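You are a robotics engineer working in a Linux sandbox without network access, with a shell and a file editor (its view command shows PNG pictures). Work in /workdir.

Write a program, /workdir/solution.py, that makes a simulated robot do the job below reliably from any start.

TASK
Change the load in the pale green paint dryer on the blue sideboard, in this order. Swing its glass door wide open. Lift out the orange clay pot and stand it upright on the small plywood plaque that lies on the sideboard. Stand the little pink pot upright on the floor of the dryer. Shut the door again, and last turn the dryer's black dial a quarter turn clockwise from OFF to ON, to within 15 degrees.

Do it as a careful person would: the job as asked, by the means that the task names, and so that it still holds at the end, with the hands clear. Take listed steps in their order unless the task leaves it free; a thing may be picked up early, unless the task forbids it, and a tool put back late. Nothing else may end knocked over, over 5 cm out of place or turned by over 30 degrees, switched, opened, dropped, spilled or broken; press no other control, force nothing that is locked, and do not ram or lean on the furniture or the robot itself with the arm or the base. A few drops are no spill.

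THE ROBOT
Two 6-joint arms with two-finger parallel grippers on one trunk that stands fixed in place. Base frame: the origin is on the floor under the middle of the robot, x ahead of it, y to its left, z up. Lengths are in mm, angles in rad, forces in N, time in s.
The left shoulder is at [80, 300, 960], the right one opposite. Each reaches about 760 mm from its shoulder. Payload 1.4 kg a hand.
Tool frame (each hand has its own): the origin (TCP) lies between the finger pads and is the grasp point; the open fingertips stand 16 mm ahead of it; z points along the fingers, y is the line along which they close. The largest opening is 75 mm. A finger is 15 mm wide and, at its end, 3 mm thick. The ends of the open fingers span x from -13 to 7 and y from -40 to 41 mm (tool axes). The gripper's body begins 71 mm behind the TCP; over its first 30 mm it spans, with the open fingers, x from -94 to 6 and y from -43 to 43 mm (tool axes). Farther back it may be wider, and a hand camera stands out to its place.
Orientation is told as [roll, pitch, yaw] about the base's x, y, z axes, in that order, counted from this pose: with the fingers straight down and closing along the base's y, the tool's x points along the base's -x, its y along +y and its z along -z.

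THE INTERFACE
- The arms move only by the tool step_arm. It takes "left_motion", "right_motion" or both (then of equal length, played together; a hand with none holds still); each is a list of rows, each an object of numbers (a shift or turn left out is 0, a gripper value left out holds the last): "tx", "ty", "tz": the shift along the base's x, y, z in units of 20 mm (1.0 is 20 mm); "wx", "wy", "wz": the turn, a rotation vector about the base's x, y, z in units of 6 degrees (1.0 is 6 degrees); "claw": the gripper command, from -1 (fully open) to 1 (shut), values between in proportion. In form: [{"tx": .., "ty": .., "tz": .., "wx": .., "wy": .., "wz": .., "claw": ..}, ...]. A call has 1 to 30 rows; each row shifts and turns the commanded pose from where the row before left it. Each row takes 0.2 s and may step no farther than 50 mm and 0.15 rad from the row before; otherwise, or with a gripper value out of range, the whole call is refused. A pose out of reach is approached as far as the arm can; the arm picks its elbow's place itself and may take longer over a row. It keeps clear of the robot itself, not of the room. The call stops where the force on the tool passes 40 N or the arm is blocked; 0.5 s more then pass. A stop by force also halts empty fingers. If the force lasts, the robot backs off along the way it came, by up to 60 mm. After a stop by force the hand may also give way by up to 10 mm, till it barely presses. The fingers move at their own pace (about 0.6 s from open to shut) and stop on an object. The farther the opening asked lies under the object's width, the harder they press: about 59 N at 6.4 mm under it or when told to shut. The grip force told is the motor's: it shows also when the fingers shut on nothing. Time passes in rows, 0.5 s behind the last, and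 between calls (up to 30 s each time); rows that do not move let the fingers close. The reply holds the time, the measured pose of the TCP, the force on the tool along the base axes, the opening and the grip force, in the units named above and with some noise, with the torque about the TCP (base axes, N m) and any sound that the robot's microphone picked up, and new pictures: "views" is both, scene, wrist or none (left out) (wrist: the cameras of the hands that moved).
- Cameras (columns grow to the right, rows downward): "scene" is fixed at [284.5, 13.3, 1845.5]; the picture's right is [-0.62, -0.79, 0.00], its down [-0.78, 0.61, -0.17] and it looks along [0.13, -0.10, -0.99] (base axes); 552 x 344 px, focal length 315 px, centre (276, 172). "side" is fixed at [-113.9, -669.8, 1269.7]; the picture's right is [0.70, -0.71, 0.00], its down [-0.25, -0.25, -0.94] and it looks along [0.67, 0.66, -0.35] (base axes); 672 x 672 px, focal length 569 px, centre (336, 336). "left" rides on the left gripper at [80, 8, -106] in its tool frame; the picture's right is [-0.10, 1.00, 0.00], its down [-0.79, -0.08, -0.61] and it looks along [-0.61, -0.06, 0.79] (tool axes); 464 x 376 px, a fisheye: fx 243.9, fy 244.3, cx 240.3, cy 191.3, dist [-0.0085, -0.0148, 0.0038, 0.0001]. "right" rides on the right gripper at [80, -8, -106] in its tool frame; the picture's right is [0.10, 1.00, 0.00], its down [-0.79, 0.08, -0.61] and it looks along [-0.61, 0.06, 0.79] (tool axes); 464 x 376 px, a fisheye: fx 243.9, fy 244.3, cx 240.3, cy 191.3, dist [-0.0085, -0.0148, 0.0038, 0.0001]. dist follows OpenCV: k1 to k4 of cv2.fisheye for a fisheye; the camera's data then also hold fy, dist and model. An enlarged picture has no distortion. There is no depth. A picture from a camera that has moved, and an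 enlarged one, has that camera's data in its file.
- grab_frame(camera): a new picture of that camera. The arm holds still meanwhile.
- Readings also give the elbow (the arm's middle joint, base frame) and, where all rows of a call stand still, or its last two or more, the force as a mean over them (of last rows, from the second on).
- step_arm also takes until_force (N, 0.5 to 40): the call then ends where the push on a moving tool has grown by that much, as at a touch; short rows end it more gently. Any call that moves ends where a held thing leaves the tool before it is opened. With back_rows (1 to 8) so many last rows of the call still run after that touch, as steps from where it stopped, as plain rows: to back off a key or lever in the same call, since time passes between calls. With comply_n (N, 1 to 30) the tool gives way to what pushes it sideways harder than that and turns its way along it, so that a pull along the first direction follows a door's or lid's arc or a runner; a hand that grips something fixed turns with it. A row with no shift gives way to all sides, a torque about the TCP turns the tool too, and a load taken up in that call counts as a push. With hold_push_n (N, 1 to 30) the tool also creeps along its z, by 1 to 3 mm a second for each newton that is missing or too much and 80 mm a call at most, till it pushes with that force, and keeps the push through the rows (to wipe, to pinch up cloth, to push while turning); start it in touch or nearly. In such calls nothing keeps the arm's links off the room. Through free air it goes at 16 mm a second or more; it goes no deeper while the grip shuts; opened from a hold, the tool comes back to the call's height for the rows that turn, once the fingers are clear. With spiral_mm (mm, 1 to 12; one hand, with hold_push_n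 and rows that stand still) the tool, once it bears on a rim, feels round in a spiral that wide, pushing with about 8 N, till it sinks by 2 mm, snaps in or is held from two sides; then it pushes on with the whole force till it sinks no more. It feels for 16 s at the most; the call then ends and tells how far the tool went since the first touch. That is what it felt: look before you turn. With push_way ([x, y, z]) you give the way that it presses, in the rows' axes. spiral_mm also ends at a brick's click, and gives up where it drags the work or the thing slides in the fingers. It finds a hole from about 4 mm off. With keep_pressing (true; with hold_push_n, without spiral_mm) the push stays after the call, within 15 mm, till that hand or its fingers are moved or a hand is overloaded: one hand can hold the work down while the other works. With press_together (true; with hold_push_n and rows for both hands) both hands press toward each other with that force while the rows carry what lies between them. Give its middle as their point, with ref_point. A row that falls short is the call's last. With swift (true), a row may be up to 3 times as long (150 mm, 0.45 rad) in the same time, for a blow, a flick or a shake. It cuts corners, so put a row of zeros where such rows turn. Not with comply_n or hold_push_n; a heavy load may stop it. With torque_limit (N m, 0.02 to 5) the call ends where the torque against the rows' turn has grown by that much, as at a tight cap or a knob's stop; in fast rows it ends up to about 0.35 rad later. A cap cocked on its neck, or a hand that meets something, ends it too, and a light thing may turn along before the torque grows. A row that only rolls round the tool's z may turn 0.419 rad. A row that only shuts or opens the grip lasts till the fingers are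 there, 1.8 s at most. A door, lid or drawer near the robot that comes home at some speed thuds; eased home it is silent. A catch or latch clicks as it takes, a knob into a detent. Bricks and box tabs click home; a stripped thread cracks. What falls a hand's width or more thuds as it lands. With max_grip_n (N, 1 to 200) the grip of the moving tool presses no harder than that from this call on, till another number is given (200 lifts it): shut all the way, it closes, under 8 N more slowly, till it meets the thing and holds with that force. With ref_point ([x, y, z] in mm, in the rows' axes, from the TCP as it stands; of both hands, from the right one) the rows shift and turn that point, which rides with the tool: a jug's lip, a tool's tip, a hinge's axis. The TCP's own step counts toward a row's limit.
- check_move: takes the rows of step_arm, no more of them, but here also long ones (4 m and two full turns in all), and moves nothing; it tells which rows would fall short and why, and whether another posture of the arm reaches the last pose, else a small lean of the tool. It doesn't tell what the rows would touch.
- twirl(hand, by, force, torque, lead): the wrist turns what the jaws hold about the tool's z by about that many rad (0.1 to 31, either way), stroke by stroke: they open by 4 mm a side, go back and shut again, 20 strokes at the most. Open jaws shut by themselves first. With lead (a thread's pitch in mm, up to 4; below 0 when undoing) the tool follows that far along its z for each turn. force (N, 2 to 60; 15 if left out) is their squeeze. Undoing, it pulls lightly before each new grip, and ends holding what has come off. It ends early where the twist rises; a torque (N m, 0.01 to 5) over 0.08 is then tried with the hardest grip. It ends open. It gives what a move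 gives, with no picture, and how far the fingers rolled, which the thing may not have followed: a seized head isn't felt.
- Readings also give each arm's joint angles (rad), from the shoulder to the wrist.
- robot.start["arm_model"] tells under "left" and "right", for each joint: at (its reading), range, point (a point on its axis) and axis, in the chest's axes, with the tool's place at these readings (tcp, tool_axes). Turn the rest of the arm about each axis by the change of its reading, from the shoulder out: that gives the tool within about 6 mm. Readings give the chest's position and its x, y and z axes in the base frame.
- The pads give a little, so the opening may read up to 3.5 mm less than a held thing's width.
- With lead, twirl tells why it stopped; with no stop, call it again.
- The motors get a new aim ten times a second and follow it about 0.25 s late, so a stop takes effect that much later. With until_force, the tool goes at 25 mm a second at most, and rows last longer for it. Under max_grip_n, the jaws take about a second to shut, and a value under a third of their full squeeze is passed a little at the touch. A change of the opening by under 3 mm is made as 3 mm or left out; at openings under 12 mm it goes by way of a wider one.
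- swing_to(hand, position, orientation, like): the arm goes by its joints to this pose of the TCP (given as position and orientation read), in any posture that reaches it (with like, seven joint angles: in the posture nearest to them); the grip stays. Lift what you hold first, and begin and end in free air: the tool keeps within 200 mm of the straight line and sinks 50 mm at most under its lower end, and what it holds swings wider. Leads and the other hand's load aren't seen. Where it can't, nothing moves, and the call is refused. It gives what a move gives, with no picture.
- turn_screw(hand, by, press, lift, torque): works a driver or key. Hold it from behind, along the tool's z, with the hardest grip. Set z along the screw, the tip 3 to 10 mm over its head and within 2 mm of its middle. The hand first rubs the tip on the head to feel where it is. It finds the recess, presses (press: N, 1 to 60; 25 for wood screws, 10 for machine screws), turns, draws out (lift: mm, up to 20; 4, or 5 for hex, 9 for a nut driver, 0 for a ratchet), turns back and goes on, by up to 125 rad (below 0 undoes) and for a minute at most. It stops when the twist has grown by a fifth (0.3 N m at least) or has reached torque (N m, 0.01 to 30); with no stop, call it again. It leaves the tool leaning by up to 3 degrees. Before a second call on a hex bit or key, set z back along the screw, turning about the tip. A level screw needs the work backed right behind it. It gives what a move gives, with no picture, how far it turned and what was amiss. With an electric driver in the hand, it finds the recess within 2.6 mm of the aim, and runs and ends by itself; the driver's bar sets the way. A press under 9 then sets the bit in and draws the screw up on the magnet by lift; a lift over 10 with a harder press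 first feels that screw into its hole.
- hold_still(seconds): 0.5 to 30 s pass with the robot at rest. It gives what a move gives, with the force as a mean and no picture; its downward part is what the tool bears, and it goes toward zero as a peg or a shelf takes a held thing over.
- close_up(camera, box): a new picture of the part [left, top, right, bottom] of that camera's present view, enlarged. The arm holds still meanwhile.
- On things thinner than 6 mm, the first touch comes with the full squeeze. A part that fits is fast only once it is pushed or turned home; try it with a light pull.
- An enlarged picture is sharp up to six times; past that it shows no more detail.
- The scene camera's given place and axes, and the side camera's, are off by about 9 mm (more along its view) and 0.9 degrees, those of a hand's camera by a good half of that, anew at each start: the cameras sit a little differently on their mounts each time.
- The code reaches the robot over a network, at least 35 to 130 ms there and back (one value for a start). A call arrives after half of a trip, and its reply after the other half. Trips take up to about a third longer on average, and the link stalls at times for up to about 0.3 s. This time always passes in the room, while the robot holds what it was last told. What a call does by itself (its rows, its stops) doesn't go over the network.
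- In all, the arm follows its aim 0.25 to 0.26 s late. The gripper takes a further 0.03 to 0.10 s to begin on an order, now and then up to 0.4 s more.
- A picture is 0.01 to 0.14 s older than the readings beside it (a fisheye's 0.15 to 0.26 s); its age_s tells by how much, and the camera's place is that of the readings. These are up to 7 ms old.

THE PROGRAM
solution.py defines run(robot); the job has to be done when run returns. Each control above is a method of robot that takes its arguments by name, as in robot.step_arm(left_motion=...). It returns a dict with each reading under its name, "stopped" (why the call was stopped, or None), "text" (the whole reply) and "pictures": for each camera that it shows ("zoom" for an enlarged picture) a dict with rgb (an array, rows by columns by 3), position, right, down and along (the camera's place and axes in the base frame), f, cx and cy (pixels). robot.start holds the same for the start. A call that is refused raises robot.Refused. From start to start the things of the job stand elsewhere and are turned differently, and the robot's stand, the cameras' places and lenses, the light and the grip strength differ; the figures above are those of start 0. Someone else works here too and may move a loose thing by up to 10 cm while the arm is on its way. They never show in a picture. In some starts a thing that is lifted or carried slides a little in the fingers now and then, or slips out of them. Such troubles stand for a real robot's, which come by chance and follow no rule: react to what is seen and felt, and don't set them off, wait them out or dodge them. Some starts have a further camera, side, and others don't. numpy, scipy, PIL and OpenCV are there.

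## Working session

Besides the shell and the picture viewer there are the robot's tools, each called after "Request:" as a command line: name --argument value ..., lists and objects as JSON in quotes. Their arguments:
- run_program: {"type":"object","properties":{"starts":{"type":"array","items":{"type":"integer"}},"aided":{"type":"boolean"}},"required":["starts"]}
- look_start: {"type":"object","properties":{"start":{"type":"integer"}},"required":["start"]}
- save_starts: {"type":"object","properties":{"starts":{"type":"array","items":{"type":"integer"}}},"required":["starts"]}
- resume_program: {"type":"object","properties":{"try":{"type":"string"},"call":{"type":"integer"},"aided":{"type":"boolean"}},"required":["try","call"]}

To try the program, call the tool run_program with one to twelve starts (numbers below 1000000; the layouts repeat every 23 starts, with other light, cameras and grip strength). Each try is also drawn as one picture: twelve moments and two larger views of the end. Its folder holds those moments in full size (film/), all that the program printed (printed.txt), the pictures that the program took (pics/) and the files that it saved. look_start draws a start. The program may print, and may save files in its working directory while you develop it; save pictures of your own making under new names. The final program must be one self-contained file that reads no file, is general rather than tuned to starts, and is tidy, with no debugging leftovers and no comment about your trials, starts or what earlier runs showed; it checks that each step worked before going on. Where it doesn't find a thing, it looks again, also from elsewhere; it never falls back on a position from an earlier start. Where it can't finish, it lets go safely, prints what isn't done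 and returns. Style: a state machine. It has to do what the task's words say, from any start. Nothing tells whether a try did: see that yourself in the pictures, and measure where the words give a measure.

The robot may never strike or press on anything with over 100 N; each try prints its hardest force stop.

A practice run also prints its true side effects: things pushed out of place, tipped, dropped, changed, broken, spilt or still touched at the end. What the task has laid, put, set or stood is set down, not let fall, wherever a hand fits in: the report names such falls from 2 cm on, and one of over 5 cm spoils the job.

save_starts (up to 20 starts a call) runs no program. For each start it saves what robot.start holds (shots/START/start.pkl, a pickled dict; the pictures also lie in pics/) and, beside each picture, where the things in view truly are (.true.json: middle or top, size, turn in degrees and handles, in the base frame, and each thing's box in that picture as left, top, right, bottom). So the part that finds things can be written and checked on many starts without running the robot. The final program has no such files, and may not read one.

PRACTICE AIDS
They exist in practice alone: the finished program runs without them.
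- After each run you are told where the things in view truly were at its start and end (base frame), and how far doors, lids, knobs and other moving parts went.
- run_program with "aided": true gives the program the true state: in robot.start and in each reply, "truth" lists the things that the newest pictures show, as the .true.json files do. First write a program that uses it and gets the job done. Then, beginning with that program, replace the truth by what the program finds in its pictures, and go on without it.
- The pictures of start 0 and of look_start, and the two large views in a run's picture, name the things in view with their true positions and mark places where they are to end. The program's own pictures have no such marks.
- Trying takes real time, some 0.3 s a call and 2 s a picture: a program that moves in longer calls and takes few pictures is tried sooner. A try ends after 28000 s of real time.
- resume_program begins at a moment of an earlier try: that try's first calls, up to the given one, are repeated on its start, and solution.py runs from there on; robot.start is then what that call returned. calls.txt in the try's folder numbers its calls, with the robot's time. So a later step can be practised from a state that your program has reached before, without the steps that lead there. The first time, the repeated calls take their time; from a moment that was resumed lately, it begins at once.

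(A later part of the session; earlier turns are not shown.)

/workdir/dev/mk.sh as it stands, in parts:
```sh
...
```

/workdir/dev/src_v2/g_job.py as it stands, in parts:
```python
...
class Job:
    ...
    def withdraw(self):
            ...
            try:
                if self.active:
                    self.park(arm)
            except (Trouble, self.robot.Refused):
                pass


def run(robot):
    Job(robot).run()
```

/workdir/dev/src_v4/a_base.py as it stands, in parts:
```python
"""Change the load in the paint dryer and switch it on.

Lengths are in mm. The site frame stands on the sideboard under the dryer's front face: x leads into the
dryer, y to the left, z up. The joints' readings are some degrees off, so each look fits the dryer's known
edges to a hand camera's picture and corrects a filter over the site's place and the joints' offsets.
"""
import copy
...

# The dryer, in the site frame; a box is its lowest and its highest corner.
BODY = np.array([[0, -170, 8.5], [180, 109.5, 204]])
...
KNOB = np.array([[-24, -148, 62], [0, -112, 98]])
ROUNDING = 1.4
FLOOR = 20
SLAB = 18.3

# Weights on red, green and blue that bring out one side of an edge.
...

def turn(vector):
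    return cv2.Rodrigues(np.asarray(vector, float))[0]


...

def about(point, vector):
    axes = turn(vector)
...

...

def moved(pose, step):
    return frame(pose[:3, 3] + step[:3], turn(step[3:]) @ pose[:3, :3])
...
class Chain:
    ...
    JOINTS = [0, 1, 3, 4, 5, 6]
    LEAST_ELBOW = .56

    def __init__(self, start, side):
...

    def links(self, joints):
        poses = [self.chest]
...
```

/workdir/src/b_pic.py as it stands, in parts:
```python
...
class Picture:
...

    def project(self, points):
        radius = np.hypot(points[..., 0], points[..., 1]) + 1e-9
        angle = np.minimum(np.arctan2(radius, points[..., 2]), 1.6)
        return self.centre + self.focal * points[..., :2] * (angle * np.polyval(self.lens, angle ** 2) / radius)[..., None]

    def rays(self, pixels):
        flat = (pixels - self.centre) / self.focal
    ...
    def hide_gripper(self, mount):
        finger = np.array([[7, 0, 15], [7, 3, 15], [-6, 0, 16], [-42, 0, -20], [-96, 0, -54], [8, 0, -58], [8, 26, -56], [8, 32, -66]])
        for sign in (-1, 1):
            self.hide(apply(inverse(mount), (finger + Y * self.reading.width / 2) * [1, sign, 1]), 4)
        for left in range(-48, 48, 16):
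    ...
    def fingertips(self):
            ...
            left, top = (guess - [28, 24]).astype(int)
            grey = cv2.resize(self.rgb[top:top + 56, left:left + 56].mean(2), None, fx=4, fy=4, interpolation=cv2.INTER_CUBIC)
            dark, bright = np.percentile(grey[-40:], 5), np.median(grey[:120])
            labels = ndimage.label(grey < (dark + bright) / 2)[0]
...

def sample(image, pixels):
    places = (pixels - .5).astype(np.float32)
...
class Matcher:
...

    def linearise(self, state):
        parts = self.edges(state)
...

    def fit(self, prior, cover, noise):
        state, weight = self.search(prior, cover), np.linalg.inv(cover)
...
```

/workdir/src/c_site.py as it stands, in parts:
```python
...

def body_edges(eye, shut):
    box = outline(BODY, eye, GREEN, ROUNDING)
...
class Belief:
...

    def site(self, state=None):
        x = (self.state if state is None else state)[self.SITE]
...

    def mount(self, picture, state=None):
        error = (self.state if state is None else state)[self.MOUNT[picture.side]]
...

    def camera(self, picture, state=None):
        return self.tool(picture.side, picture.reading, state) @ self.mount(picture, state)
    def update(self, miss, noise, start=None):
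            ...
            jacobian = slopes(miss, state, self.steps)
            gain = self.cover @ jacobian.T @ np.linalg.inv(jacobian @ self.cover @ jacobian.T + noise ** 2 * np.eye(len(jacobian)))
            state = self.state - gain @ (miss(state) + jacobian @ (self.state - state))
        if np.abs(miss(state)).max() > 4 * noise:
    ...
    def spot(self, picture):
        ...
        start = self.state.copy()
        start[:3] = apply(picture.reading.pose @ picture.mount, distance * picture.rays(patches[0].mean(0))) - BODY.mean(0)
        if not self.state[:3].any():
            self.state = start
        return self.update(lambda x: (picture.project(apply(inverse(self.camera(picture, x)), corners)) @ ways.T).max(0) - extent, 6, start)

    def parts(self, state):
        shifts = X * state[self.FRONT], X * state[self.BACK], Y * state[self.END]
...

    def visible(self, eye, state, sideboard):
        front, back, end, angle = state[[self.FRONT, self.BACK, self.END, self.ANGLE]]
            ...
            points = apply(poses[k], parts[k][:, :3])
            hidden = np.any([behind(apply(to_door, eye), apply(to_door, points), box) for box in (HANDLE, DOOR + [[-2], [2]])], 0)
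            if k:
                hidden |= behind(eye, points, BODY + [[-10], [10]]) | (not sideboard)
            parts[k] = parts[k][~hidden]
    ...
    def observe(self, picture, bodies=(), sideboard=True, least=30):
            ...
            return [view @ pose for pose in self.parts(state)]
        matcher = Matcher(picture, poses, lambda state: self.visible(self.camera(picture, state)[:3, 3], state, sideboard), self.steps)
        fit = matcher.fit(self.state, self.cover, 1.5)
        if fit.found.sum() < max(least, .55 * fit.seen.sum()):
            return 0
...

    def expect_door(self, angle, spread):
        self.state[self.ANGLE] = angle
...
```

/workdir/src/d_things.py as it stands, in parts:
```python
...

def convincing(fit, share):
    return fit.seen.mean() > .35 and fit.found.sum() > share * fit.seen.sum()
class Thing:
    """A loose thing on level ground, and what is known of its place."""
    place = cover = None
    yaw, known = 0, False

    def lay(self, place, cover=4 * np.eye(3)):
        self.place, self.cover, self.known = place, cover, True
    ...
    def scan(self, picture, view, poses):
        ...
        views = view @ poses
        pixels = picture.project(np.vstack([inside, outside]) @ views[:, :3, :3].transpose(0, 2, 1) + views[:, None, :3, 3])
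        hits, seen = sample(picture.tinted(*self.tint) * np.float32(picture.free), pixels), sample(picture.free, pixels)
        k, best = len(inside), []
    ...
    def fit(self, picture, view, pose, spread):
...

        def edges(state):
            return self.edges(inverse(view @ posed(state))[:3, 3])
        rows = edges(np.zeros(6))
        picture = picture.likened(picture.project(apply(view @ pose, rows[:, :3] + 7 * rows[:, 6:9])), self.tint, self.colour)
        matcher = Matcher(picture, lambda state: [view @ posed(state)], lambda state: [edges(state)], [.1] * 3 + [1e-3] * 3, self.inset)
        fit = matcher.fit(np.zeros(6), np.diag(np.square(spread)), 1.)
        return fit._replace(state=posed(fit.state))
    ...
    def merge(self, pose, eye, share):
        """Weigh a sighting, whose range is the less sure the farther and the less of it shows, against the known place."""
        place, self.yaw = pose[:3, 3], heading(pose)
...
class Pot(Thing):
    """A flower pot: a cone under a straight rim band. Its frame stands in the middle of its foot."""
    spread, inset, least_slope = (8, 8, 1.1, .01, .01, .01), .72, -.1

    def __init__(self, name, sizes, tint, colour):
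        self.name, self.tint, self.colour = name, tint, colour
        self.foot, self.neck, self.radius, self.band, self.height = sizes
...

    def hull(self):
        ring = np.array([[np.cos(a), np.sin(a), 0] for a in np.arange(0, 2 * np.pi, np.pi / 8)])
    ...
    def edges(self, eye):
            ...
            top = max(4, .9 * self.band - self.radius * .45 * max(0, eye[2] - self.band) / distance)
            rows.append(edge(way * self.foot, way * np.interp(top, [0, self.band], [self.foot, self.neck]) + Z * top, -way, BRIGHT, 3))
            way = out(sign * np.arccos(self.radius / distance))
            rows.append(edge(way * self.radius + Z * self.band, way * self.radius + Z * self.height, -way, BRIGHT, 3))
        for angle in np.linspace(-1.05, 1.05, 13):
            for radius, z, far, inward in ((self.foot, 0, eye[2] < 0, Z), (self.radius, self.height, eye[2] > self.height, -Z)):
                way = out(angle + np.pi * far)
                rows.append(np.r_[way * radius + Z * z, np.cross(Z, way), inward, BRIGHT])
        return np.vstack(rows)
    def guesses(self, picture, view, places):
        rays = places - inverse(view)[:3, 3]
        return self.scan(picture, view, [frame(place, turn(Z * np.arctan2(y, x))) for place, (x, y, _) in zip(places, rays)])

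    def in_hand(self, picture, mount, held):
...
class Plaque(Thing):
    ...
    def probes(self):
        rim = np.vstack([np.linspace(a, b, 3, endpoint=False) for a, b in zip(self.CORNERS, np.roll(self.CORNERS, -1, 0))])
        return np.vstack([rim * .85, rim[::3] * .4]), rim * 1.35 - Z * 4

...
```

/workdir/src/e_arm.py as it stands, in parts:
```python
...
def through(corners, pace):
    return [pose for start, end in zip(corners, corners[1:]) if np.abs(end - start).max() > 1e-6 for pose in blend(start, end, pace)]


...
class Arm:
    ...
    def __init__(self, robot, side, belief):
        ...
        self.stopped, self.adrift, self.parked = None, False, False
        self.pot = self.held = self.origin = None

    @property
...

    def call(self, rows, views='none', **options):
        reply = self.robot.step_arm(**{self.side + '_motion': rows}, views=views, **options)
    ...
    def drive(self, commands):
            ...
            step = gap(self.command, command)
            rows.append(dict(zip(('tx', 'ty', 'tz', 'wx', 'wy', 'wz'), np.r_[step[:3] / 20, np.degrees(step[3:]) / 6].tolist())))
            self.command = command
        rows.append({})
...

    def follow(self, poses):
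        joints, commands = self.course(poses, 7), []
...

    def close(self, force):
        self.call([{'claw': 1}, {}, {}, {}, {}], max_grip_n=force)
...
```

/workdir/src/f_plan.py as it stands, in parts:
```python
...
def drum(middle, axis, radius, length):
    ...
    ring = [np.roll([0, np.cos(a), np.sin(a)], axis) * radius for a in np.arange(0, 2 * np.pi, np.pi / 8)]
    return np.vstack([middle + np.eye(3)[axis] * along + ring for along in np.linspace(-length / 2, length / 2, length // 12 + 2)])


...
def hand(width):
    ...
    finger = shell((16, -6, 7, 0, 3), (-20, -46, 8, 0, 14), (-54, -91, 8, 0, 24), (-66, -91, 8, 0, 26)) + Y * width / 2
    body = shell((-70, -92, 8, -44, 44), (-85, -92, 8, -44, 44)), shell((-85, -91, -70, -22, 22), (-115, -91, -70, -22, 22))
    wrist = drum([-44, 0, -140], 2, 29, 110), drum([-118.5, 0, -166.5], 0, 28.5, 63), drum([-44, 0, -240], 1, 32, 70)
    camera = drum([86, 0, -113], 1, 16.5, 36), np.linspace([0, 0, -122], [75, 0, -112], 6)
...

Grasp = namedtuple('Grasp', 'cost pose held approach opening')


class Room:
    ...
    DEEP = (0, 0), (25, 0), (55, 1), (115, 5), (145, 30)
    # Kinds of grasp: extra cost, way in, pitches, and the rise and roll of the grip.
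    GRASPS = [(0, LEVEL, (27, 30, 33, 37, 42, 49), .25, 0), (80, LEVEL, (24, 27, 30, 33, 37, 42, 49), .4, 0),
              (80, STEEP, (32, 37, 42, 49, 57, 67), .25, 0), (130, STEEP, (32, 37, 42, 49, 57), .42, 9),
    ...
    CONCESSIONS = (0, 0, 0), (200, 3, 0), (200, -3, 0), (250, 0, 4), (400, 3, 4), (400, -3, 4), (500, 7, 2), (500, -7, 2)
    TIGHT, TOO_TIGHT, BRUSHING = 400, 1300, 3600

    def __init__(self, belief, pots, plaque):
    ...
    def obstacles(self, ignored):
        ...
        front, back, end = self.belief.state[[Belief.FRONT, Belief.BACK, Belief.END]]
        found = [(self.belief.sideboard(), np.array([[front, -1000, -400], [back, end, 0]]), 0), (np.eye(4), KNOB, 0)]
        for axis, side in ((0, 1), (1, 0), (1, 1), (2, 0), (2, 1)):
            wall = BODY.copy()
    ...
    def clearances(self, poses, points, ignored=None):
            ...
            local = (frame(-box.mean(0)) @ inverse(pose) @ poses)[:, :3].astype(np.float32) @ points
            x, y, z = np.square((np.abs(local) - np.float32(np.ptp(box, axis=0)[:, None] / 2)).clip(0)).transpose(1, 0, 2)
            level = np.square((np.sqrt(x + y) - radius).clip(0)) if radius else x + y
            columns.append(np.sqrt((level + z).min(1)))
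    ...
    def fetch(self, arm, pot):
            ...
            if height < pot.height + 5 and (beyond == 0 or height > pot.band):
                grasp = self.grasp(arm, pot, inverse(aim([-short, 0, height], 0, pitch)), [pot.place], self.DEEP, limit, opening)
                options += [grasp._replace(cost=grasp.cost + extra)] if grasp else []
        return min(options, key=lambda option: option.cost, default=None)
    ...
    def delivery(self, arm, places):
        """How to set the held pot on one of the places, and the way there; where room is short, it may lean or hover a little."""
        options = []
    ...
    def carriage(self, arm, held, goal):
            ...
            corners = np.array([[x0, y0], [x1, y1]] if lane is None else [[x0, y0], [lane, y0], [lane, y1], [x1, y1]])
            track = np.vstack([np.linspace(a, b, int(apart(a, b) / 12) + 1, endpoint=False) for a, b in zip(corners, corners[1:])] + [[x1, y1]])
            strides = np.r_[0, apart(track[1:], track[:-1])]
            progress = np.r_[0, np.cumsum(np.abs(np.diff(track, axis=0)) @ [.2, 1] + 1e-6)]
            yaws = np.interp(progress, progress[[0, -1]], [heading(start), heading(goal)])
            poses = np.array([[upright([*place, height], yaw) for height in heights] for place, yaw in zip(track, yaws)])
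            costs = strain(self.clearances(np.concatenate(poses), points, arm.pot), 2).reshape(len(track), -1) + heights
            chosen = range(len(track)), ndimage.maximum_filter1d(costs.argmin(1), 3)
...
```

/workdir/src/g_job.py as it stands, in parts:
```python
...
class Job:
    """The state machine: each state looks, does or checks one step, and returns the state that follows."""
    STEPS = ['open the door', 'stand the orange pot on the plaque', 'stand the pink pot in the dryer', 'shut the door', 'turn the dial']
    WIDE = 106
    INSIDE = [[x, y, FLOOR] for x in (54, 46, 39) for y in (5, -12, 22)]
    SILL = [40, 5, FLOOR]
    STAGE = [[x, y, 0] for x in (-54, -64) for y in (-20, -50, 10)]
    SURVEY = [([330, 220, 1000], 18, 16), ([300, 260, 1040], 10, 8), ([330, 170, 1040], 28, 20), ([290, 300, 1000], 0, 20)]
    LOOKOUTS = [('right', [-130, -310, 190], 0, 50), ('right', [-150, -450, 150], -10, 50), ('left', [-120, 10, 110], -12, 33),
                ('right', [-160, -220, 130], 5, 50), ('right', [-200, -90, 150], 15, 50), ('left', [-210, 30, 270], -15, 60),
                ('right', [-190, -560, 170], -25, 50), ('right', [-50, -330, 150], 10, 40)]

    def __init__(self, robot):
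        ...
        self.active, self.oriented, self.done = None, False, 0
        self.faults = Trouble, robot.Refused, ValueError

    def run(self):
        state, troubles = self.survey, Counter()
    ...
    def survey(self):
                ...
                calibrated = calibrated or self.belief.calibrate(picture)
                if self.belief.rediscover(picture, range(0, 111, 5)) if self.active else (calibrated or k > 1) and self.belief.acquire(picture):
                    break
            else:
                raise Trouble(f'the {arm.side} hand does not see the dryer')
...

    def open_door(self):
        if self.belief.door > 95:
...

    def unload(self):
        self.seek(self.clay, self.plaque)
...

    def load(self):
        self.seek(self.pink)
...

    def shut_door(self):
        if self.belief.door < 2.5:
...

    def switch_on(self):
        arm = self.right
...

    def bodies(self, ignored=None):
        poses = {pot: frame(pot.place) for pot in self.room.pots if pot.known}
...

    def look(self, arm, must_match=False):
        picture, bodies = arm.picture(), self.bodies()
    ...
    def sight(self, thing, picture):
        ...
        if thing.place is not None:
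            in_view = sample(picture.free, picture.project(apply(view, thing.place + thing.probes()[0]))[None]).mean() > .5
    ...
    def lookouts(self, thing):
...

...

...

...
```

```bash
cd /workdir; dev/mk.sh final; python -m pyflakes solution.py 2>&1 | head; awk 'length>120{print FILENAME":"FNR": "length}' src/[a-y]_*.py | tr '\n' ' '; echo; python - <<'E'
import ast,re
s=open('solution.py').read(); t=ast.parse(s)
for n in ast.walk(t):
    if isinstance(n,(ast.FunctionDef,ast.ClassDef)):
        if len(re.findall(r'\b'+n.name+r'\b',s))<2: print('unused',n.name)
print([n.name for n in ast.walk(t) if isinstance(n,ast.FunctionDef) and not ast.get_docstring(n) and n.name!='__init__'])
for w in set(re.findall(r'\b[A-Z][A-Z_]{2,}\b',s)):
    if len(re.findall(r'\b'+w+r'\b',s))<2: print('once',w)
E
```

```text
python3.13: No module named pyflakes
src/b_pic.py:24: 123 src/b_pic.py:49: 135 src/b_pic.py:87: 126 src/c_site.py:110: 131 src/c_site.py:144: 123 src/c_site.py:147: 140 src/c_site.py:162: 130 src/c_site.py:182: 135 src/d_things.py:31: 124 src/d_things.py:48: 126 src/d_things.py:49: 136 src/d_things.py:68: 123 src/d_things.py:117: 135 src/d_things.py:121: 128 src/d_things.py:128: 125 src/d_things.py:145: 123 src/e_arm.py:11: 133 src/e_arm.py:91: 129 src/f_plan.py:18: 131 src/f_plan.py:25: 124 src/f_plan.py:53: 121 src/f_plan.py:79: 122 src/f_plan.py:122: 129 src/f_plan.py:140: 130 src/f_plan.py:161: 144 src/f_plan.py:165: 121 src/g_job.py:10: 136 src/g_job.py:15: 123 src/g_job.py:16: 127 src/g_job.py:17: 125 src/g_job.py:62: 144 src/g_job.py:156: 123 src/g_job.py:163: 138 src/g_job.py:167: 128 src/g_job.py:225: 124 src/g_job.py:270: 129 src/g_job.py:282: 131 
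['turn', 'frame', 'about', 'inverse', 'apply', 'moved', 'sample', 'body_edges', 'convincing', 'clay_pot', 'pink_pot', 'through', 'shifted', 'upright', 'heading', 'run', 'links', 'forward', 'project', 'rays', 'hide_gripper', 'linearise', 'fit', 'site', 'mount', 'camera', 'loosen', 'parts', 'visible', 'door', 'expect_door', 'lay', 'hull', 'guesses', 'probes', 'edges', 'guesses', 'pose', 'reaches', 'call', 'follow', 'move', 'open', 'close', 'picture', 'run', 'next_step', 'advance', 'open_door', 'unload', 'load', 'shut_door', 'switch_on', 'bodies', 'look', 'lose', 'park', 'release', 'withdraw', 'pixels', 'poses', 'posed', 'edges', 'out', 'turned', 'stage']
once INTER_LINEAR
once OFF
once BORDER_REPLICATE
once INTER_CUBIC
```

```bash
cd /workdir; cp -r src dev/src_v5; python - <<'E'
def sub(f,*pairs):
    s=open('src/'+f).read()
    for a,b in zip(pairs[::2],pairs[1::2]):
        assert s.count(a)==1,(f,a,s.count(a)); s=s.replace(a,b)
    open('src/'+f,'w').write(s)
def doc(f,*pairs):
    for head,text in zip(pairs[::2],pairs[1::2]):
        pad=' '*(len(head)-len(head.lstrip(' '))+4)
        sub(f,'\n'+head+'\n',f'\n{head}\n{pad}"""{text}"""\n')
sub('a_base.py','''"""Change the load in the paint dryer and switch it on.

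Lengths''','''"""Change the load in the paint dryer and switch it on.

Job is the state machine: survey, open_door, unload, load, review, shut_door, switch_on, and recover after any
trouble. A pot that one hand cannot carry all the way is handed over on the sideboard in front of the dryer.

Lengths''',
'''# The dryer, in the site frame; a box is its lowest and its highest corner.''','''# The dryer's build, in the site frame with the door shut; a box is its lowest and its highest corner.''',
'''ROUNDING = 1.4
FLOOR = 20
SLAB = 18.3
''','''ROUNDING = 1.4  # of the body's edges
FLOOR = 20      # the height of the dryer's floor
SLAB = 18.3     # the thickness of the sideboard's top
''',
'''    LEAST_ELBOW = .56
''','''    LEAST_ELBOW = .56  # a straighter arm follows its aim badly
''')
doc('a_base.py','def turn(vector):','The matrix of a rotation vector.','def about(point, vector):','The pose of a turn about a point.',
'def moved(pose, step):','A pose after a shift and a rotation vector.','    def links(self, joints):','How the chest and each link have moved from where the model has them.')
sub('b_pic.py','''        return self.centre + self.focal * points[..., :2] * (angle * np.polyval(self.lens, angle ** 2) / radius)[..., None]
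''','''        scale = angle * np.polyval(self.lens, angle ** 2) / radius
        return self.centre + self.focal * points[..., :2] * scale[..., None]
''','''        finger = np.array([[7, 0, 15], [7, 3, 15], [-6, 0, 16], [-42, 0, -20], [-96, 0, -54], [8, 0, -58], [8, 26, -56], [8, 32, -66]])
''','''        finger = np.array([[7, 0, 15], [7, 3, 15], [-6, 0, 16], [-42, 0, -20],
                           [-96, 0, -54], [8, 0, -58], [8, 26, -56], [8, 32, -66]])
''','''            grey = cv2.resize(self.rgb[top:top + 56, left:left + 56].mean(2), None, fx=4, fy=4, interpolation=cv2.INTER_CUBIC)
''','''            patch = self.rgb[top:top + 56, left:left + 56].mean(2)
            grey = cv2.resize(patch, None, fx=4, fy=4, interpolation=cv2.INTER_CUBIC)
''')
doc('b_pic.py','    def project(self, points):',"The pixels of points in the camera's frame.",'    def rays(self, pixels):',"The directions of pixels in the camera's frame.",
'def sample(image, pixels):','An image at a two-dimensional array of pixels.','    def linearise(self, state):',"The samples' pixels, normals and colours, and how the state moves them along their normals.",
'    def fit(self, prior, cover, noise):','Search, then refine by robust least squares on the nearest edges.')
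sub('c_site.py','''            gain = self.cover @ jacobian.T @ np.linalg.inv(jacobian @ self.cover @ jacobian.T + noise ** 2 * np.eye(len(jacobian)))
''','''            scatter = jacobian @ self.cover @ jacobian.T + noise ** 2 * np.eye(len(jacobian))
            gain = self.cover @ jacobian.T @ np.linalg.inv(scatter)
''','''        start[:3] = apply(picture.reading.pose @ picture.mount, distance * picture.rays(patches[0].mean(0))) - BODY.mean(0)
''','''        middle = distance * picture.rays(patches[0].mean(0))
        start[:3] = apply(picture.reading.pose @ picture.mount, middle) - BODY.mean(0)
''','''        return self.update(lambda x: (picture.project(apply(inverse(self.camera(picture, x)), corners)) @ ways.T).max(0) - extent, 6, start)
''','''
        def miss(state):
            return (picture.project(apply(inverse(self.camera(picture, state)), corners)) @ ways.T).max(0) - extent
        return self.update(miss, 6, start)
''','''            hidden = np.any([behind(apply(to_door, eye), apply(to_door, points), box) for box in (HANDLE, DOOR + [[-2], [2]])], 0)
''','''            hidden = np.any([behind(apply(to_door, eye), apply(to_door, points), box)
                             for box in (HANDLE, DOOR + [[-2], [2]])], 0)
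''','''        matcher = Matcher(picture, poses, lambda state: self.visible(self.camera(picture, state)[:3, 3], state, sideboard), self.steps)
        fit = matcher.fit(self.state, self.cover, 1.5)
''','''
        def edges(state):
            return self.visible(self.camera(picture, state)[:3, 3], state, sideboard)
        fit = Matcher(picture, poses, edges, self.steps).fit(self.state, self.cover, 1.5)
''')
doc('c_site.py','def body_edges(eye, shut):',"The samples of the dryer's outline, display, cavity and dial that an eye can see.",'    def site(self, state=None):',"The site frame's pose in the base frame.",
'    def mount(self, picture, state=None):',"A camera's true pose in its tool's frame.",'    def camera(self, picture, state=None):',"A camera's true pose in the site frame.",
'    def parts(self, state):',"The poses of the dryer, its door and the sideboard's front, back and left edge.",'    def visible(self, eye, state, sideboard):',"Each part's samples that an eye can see.",
'    def expect_door(self, angle, spread):',"Forget the door's angle but for a rough guess.")
sub('d_things.py','''        pixels = picture.project(np.vstack([inside, outside]) @ views[:, :3, :3].transpose(0, 2, 1) + views[:, None, :3, 3])
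''','''        points = np.vstack([inside, outside]) @ views[:, :3, :3].transpose(0, 2, 1) + views[:, None, :3, 3]
        pixels = picture.project(points)
''','''        picture = picture.likened(picture.project(apply(view @ pose, rows[:, :3] + 7 * rows[:, 6:9])), self.tint, self.colour)
        matcher = Matcher(picture, lambda state: [view @ posed(state)], lambda state: [edges(state)], [.1] * 3 + [1e-3] * 3, self.inset)
''','''        within = picture.project(apply(view @ pose, rows[:, :3] + 7 * rows[:, 6:9]))
        matcher = Matcher(picture.likened(within, self.tint, self.colour), lambda state: [view @ posed(state)],
                          lambda state: [edges(state)], [.1] * 3 + [1e-3] * 3, self.inset)
''','''"""Weigh a sighting, whose range is the less sure the farther and the less of it shows, against the known place."""''','''"""Weigh a sighting against the known place; its range is less sure from afar and where little shows."""''',
'''            rows.append(edge(way * self.foot, way * np.interp(top, [0, self.band], [self.foot, self.neck]) + Z * top, -way, BRIGHT, 3))
''','''            radius = np.interp(top, [0, self.band], [self.foot, self.neck])
            rows.append(edge(way * self.foot, way * radius + Z * top, -way, BRIGHT, 3))
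''','''            for radius, z, far, inward in ((self.foot, 0, eye[2] < 0, Z), (self.radius, self.height, eye[2] > self.height, -Z)):
''','''            for radius, z, far, inward in ((self.foot, 0, eye[2] < 0, Z),
                                           (self.radius, self.height, eye[2] > self.height, -Z)):
''','''        return self.scan(picture, view, [frame(place, turn(Z * np.arctan2(y, x))) for place, (x, y, _) in zip(places, rays)])
''','''        poses = [frame(place, turn(Z * np.arctan2(y, x))) for place, (x, y, _) in zip(places, rays)]
        return self.scan(picture, view, poses)
''','''        rim = np.vstack([np.linspace(a, b, 3, endpoint=False) for a, b in zip(self.CORNERS, np.roll(self.CORNERS, -1, 0))])
''','''        rim = np.vstack(np.linspace(self.CORNERS, np.roll(self.CORNERS, -1, 0), 3, endpoint=False, axis=1))
''','''    """A loose thing on level ground, and what is known of its place."""
''','''    """A loose thing on level ground, and what is known of its place.

    Its tint is a hue, a spread of hue, and the least and the most saturation; its colour weighs red, green and blue.
    """
''','''    """A flower pot: a cone under a straight rim band. Its frame stands in the middle of its foot."""
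''','''    """A flower pot: a cone under a straight rim band. Its frame stands in the middle of its foot.

    Its sizes are the radii of the foot, of the cone's top and of the band, and the heights of the band's two edges.
    """
''')
doc('d_things.py','def convincing(fit, share):',"Whether enough of a thing's outline is in view, and this share of that was found.",'    def lay(self, place, cover=4 * np.eye(3)):','Note where the thing is.',
'    def hull(self):',"Points on the pot's outside.")
sub('e_arm.py','''    return [pose for start, end in zip(corners, corners[1:]) if np.abs(end - start).max() > 1e-6 for pose in blend(start, end, pace)]
''','''    """The poses of a way through some corners."""
    legs = [leg for leg in zip(corners, corners[1:]) if not np.allclose(*leg, rtol=0, atol=1e-6)]
    return [pose for leg in legs for pose in blend(*leg, pace)]
''','''            rows.append(dict(zip(('tx', 'ty', 'tz', 'wx', 'wy', 'wz'), np.r_[step[:3] / 20, np.degrees(step[3:]) / 6].tolist())))
''','''            values = np.r_[step[:3] / 20, np.degrees(step[3:]) / 6].tolist()
            rows.append(dict(zip(('tx', 'ty', 'tz', 'wx', 'wy', 'wz'), values)))
''','''        self.pot = self.held = self.origin = None
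''','''        self.pot = self.held = self.origin = None  # the load, its pose in the tool's frame and where it came from
''')
doc('e_arm.py',"    def call(self, rows, views='none', **options):",'Send rows, and note the readings and any stop.','    def follow(self, poses):','Go through true poses.',
'    def close(self, force):','Grip with a force; tells the width of what is held.')
sub('f_plan.py','''    return np.vstack([middle + np.eye(3)[axis] * along + ring for along in np.linspace(-length / 2, length / 2, length // 12 + 2)])
''','''    stations = np.linspace(-length / 2, length / 2, length // 12 + 2)
    return np.vstack([middle + np.eye(3)[axis] * along + ring for along in stations])
''','''    body = shell((-70, -92, 8, -44, 44), (-85, -92, 8, -44, 44)), shell((-85, -91, -70, -22, 22), (-115, -91, -70, -22, 22))
''','''    body = (shell((-70, -92, 8, -44, 44), (-85, -92, 8, -44, 44)),
            shell((-85, -91, -70, -22, 22), (-115, -91, -70, -22, 22)))
''','''    TIGHT, TOO_TIGHT, BRUSHING = 400, 1300, 3600
''','''    # The costs up to which a way is tight, barely free, or may brush the dryer.
    TIGHT, TOO_TIGHT, BRUSHING = 400, 1300, 3600
''','''            x, y, z = np.square((np.abs(local) - np.float32(np.ptp(box, axis=0)[:, None] / 2)).clip(0)).transpose(1, 0, 2)
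''','''            half = np.float32(np.ptp(box, axis=0)[:, None] / 2)
            x, y, z = np.square((np.abs(local) - half).clip(0)).transpose(1, 0, 2)
''','''                grasp = self.grasp(arm, pot, inverse(aim([-short, 0, height], 0, pitch)), [pot.place], self.DEEP, limit, opening)
''','''                held = inverse(aim([-short, 0, height], 0, pitch))
                grasp = self.grasp(arm, pot, held, [pot.place], self.DEEP, limit, opening)
''','''"""How to set the held pot on one of the places, and the way there; where room is short, it may lean or hover a little."""''','''"""How to set the held pot on one of the places, and the way there; if need be it leans or hovers a little."""''',
'''            track = np.vstack([np.linspace(a, b, int(apart(a, b) / 12) + 1, endpoint=False) for a, b in zip(corners, corners[1:])] + [[x1, y1]])
''','''            legs = [np.linspace(a, b, int(apart(a, b) / 12) + 1, endpoint=False) for a, b in zip(corners, corners[1:])]
            track = np.vstack([*legs, corners[-1]])
''','''            poses = np.array([[upright([*place, height], yaw) for height in heights] for place, yaw in zip(track, yaws)])
''','''            poses = np.array([[upright([*place, z], yaw) for z in heights] for place, yaw in zip(track, yaws)])
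''','''        found = [(self.belief.sideboard(), np.array([[front, -1000, -400], [back, end, 0]]), 0), (np.eye(4), KNOB, 0)]
''','''        found = [(self.belief.sideboard(), np.array([[front, -1000, -400], [back, end, 0]]), 0), (np.eye(4), KNOB, 0)]
''','''Grasp = namedtuple('Grasp', 'cost pose held approach opening')
''','''# The pot's pose in the site frame and in the tool's frame, the way in and the fingers' opening.
Grasp = namedtuple('Grasp', 'cost pose held approach opening')
''','''    # Kinds of grasp: extra cost, way in, pitches, and the rise and roll of the grip.
''','''    # Kinds of grasp: extra cost, way in, pitches, and the rise and roll of the grip.
''')
sub('g_job.py','''    STEPS = ['open the door', 'stand the orange pot on the plaque', 'stand the pink pot in the dryer', 'shut the door', 'turn the dial']
    WIDE = 106
''','''    STEPS = ['open the door', 'stand the orange pot on the plaque', 'stand the pink pot in the dryer',
             'shut the door', 'turn the dial']
    WIDE = 106
    # Places for a pot: on the dryer's floor, at that floor's front, and for handing over.
''','''    SURVEY = [([330, 220, 1000], 18, 16), ([300, 260, 1040], 10, 8), ([330, 170, 1040], 28, 20), ([290, 300, 1000], 0, 20)]
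    LOOKOUTS = [('right', [-130, -310, 190], 0, 50), ('right', [-150, -450, 150], -10, 50), ('left', [-120, 10, 110], -12, 33),
                ('right', [-160, -220, 130], 5, 50), ('right', [-200, -90, 150], 15, 50), ('left', [-210, 30, 270], -15, 60),
                ('right', [-190, -560, 170], -25, 50), ('right', [-50, -330, 150], 10, 40)]
''','''    # Place, yaw and pitch from which to look for the dryer (base frame, mirrored for the right hand) and for things.
    SURVEY = [([330, 220, 1000], 18, 16), ([300, 260, 1040], 10, 8),
              ([330, 170, 1040], 28, 20), ([290, 300, 1000], 0, 20)]
    LOOKOUTS = [('right', [-130, -310, 190], 0, 50), ('right', [-150, -450, 150], -10, 50),
                ('left', [-120, 10, 110], -12, 33), ('right', [-160, -220, 130], 5, 50),
                ('right', [-200, -90, 150], 15, 50), ('left', [-210, 30, 270], -15, 60),
                ('right', [-190, -560, 170], -25, 50), ('right', [-50, -330, 150], 10, 40)]
''','''        self.faults = Trouble, robot.Refused, ValueError
''','''        self.faults = Trouble, robot.Refused, ValueError, cv2.error  # the last two: a picture with nothing to fit
''','''                if self.belief.rediscover(picture, range(0, 111, 5)) if self.active else (calibrated or k > 1) and self.belief.acquire(picture):
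                    break
''','''                if self.active:
                    found = self.belief.rediscover(picture, range(0, 111, 5))
                else:
                    found = (calibrated or k > 1) and self.belief.acquire(picture)
                if found:
                    break
''','''            in_view = sample(picture.free, picture.project(apply(view, thing.place + thing.probes()[0]))[None]).mean() > .5
''','''            pixels = picture.project(apply(view, thing.place + thing.probes()[0]))
            in_view = sample(picture.free, pixels[None]).mean() > .5
''','''        found = [(self.arms[side], aim(*pose)) for side, *pose in sorted(self.LOOKOUTS, key=lambda lookout: abs(lookout[1][1] - spot[1]))]
''','''        found = [(self.arms[side], aim(*pose)) for side, *pose in self.LOOKOUTS]
        found.sort(key=lambda lookout: abs(lookout[1][1, 3] - spot[1]))
''','''        return [(arm, pose) for arm, pose in found if arm.reaches([pose]) and self.room.clearances([pose], hand(75)).min() > 15]
''','''        return [(arm, pose) for arm, pose in found
                if arm.reaches([pose]) and self.room.clearances([pose], hand(75)).min() > 15]
''','''            self.belief.expect_door(min(range(111), key=lambda angle: apart(apply(swung(angle), GRIP), arm.pose[:3, 3])), 3)
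''','''            misses = [apart(apply(swung(angle), GRIP), arm.pose[:3, 3]) for angle in range(111)]
            self.belief.expect_door(np.argmin(misses), 3)
''','''                grasp = None if any(cost < extra + 150 for cost, *_ in plans) else self.room.transfer(arm, pot, targets(), limit)
                if grasp:
''','''                if any(cost < extra + 150 for cost, *_ in plans):
                    break
                grasp = self.room.transfer(arm, pot, targets(), limit)
                if grasp:
''','''            start, goal = (upright(place + 1.5 * Z, heading(grasp.pose)) @ inverse(grasp.held) for place in (pot.place, self.SILL))
''','''            start, goal = (upright(place + 1.5 * Z, heading(grasp.pose)) @ inverse(grasp.held)
                           for place in (pot.place, self.SILL))
''')
doc('g_job.py','    def run(self):','Go from state to state until the job is done or the troubles go on too long.','    def open_door(self):','Swing the door until it shows wide open.','    def unload(self):','Move the orange pot until it shows on the plaque.',
'    def load(self):',"Move the pink pot until it shows on the dryer's floor.",'    def shut_door(self):','Swing the door until it shows shut.','    def switch_on(self):','Turn the dial until its mark shows at ON.',
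'    def bodies(self, ignored=None):',"The pots' hulls, which hide what lies behind them.",'    def look(self, arm, must_match=False):','Take a picture and correct the belief by it.',
'    def park(self, arm):','Bring an empty hand back to the trunk.','    def withdraw(self):','Set down whatever is still held, and take both hands away.')
E
dev/mk.sh final; awk 'length>120{print FILENAME":"FNR": "$0}' src/[a-y]_*.py; wc solution.py; python - <<'E'
import sys; sys.path.insert(0,'/workdir')
import numpy as np, solution as S
C=S.Plaque.CORNERS
old=np.vstack([np.linspace(a,b,3,endpoint=False) for a,b in zip(C,np.roll(C,-1,0))])
print(np.allclose(S.Plaque().probes()[1],old*1.35-S.Z*4))
E
```

```text
src/f_plan.py:56:     CONCESSIONS = (0, 0, 0), (200, 3, 0), (200, -3, 0), (250, 0, 4), (400, 3, 4), (400, -3, 4), (500, 7, 2), (500, -7, 2)
 1551  9570 78601 solution.py
True
```

```bash
cd /workdir; python - <<'E'
f='src/f_plan.py'; s=open(f).read()
a='''    CONCESSIONS = (0, 0, 0), (200, 3, 0), (200, -3, 0), (250, 0, 4), (400, 3, 4), (400, -3, 4), (500, 7, 2), (500, -7, 2)
'''
b='''    CONCESSIONS = [(0, 0, 0), (200, 3, 0), (200, -3, 0), (250, 0, 4),
                   (400, 3, 4), (400, -3, 4), (500, 7, 2), (500, -7, 2)]
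'''
assert a in s; open(f,'w').write(s.replace(a,b))
E
dev/mk.sh final; tail -5 solution.py; grep -n "truth\|open(\|pickle\|environ" solution.py | grep -v "arm.open\|def open"
```

```text
                self.park(arm)


def run(robot):
    Job(robot).run()
```

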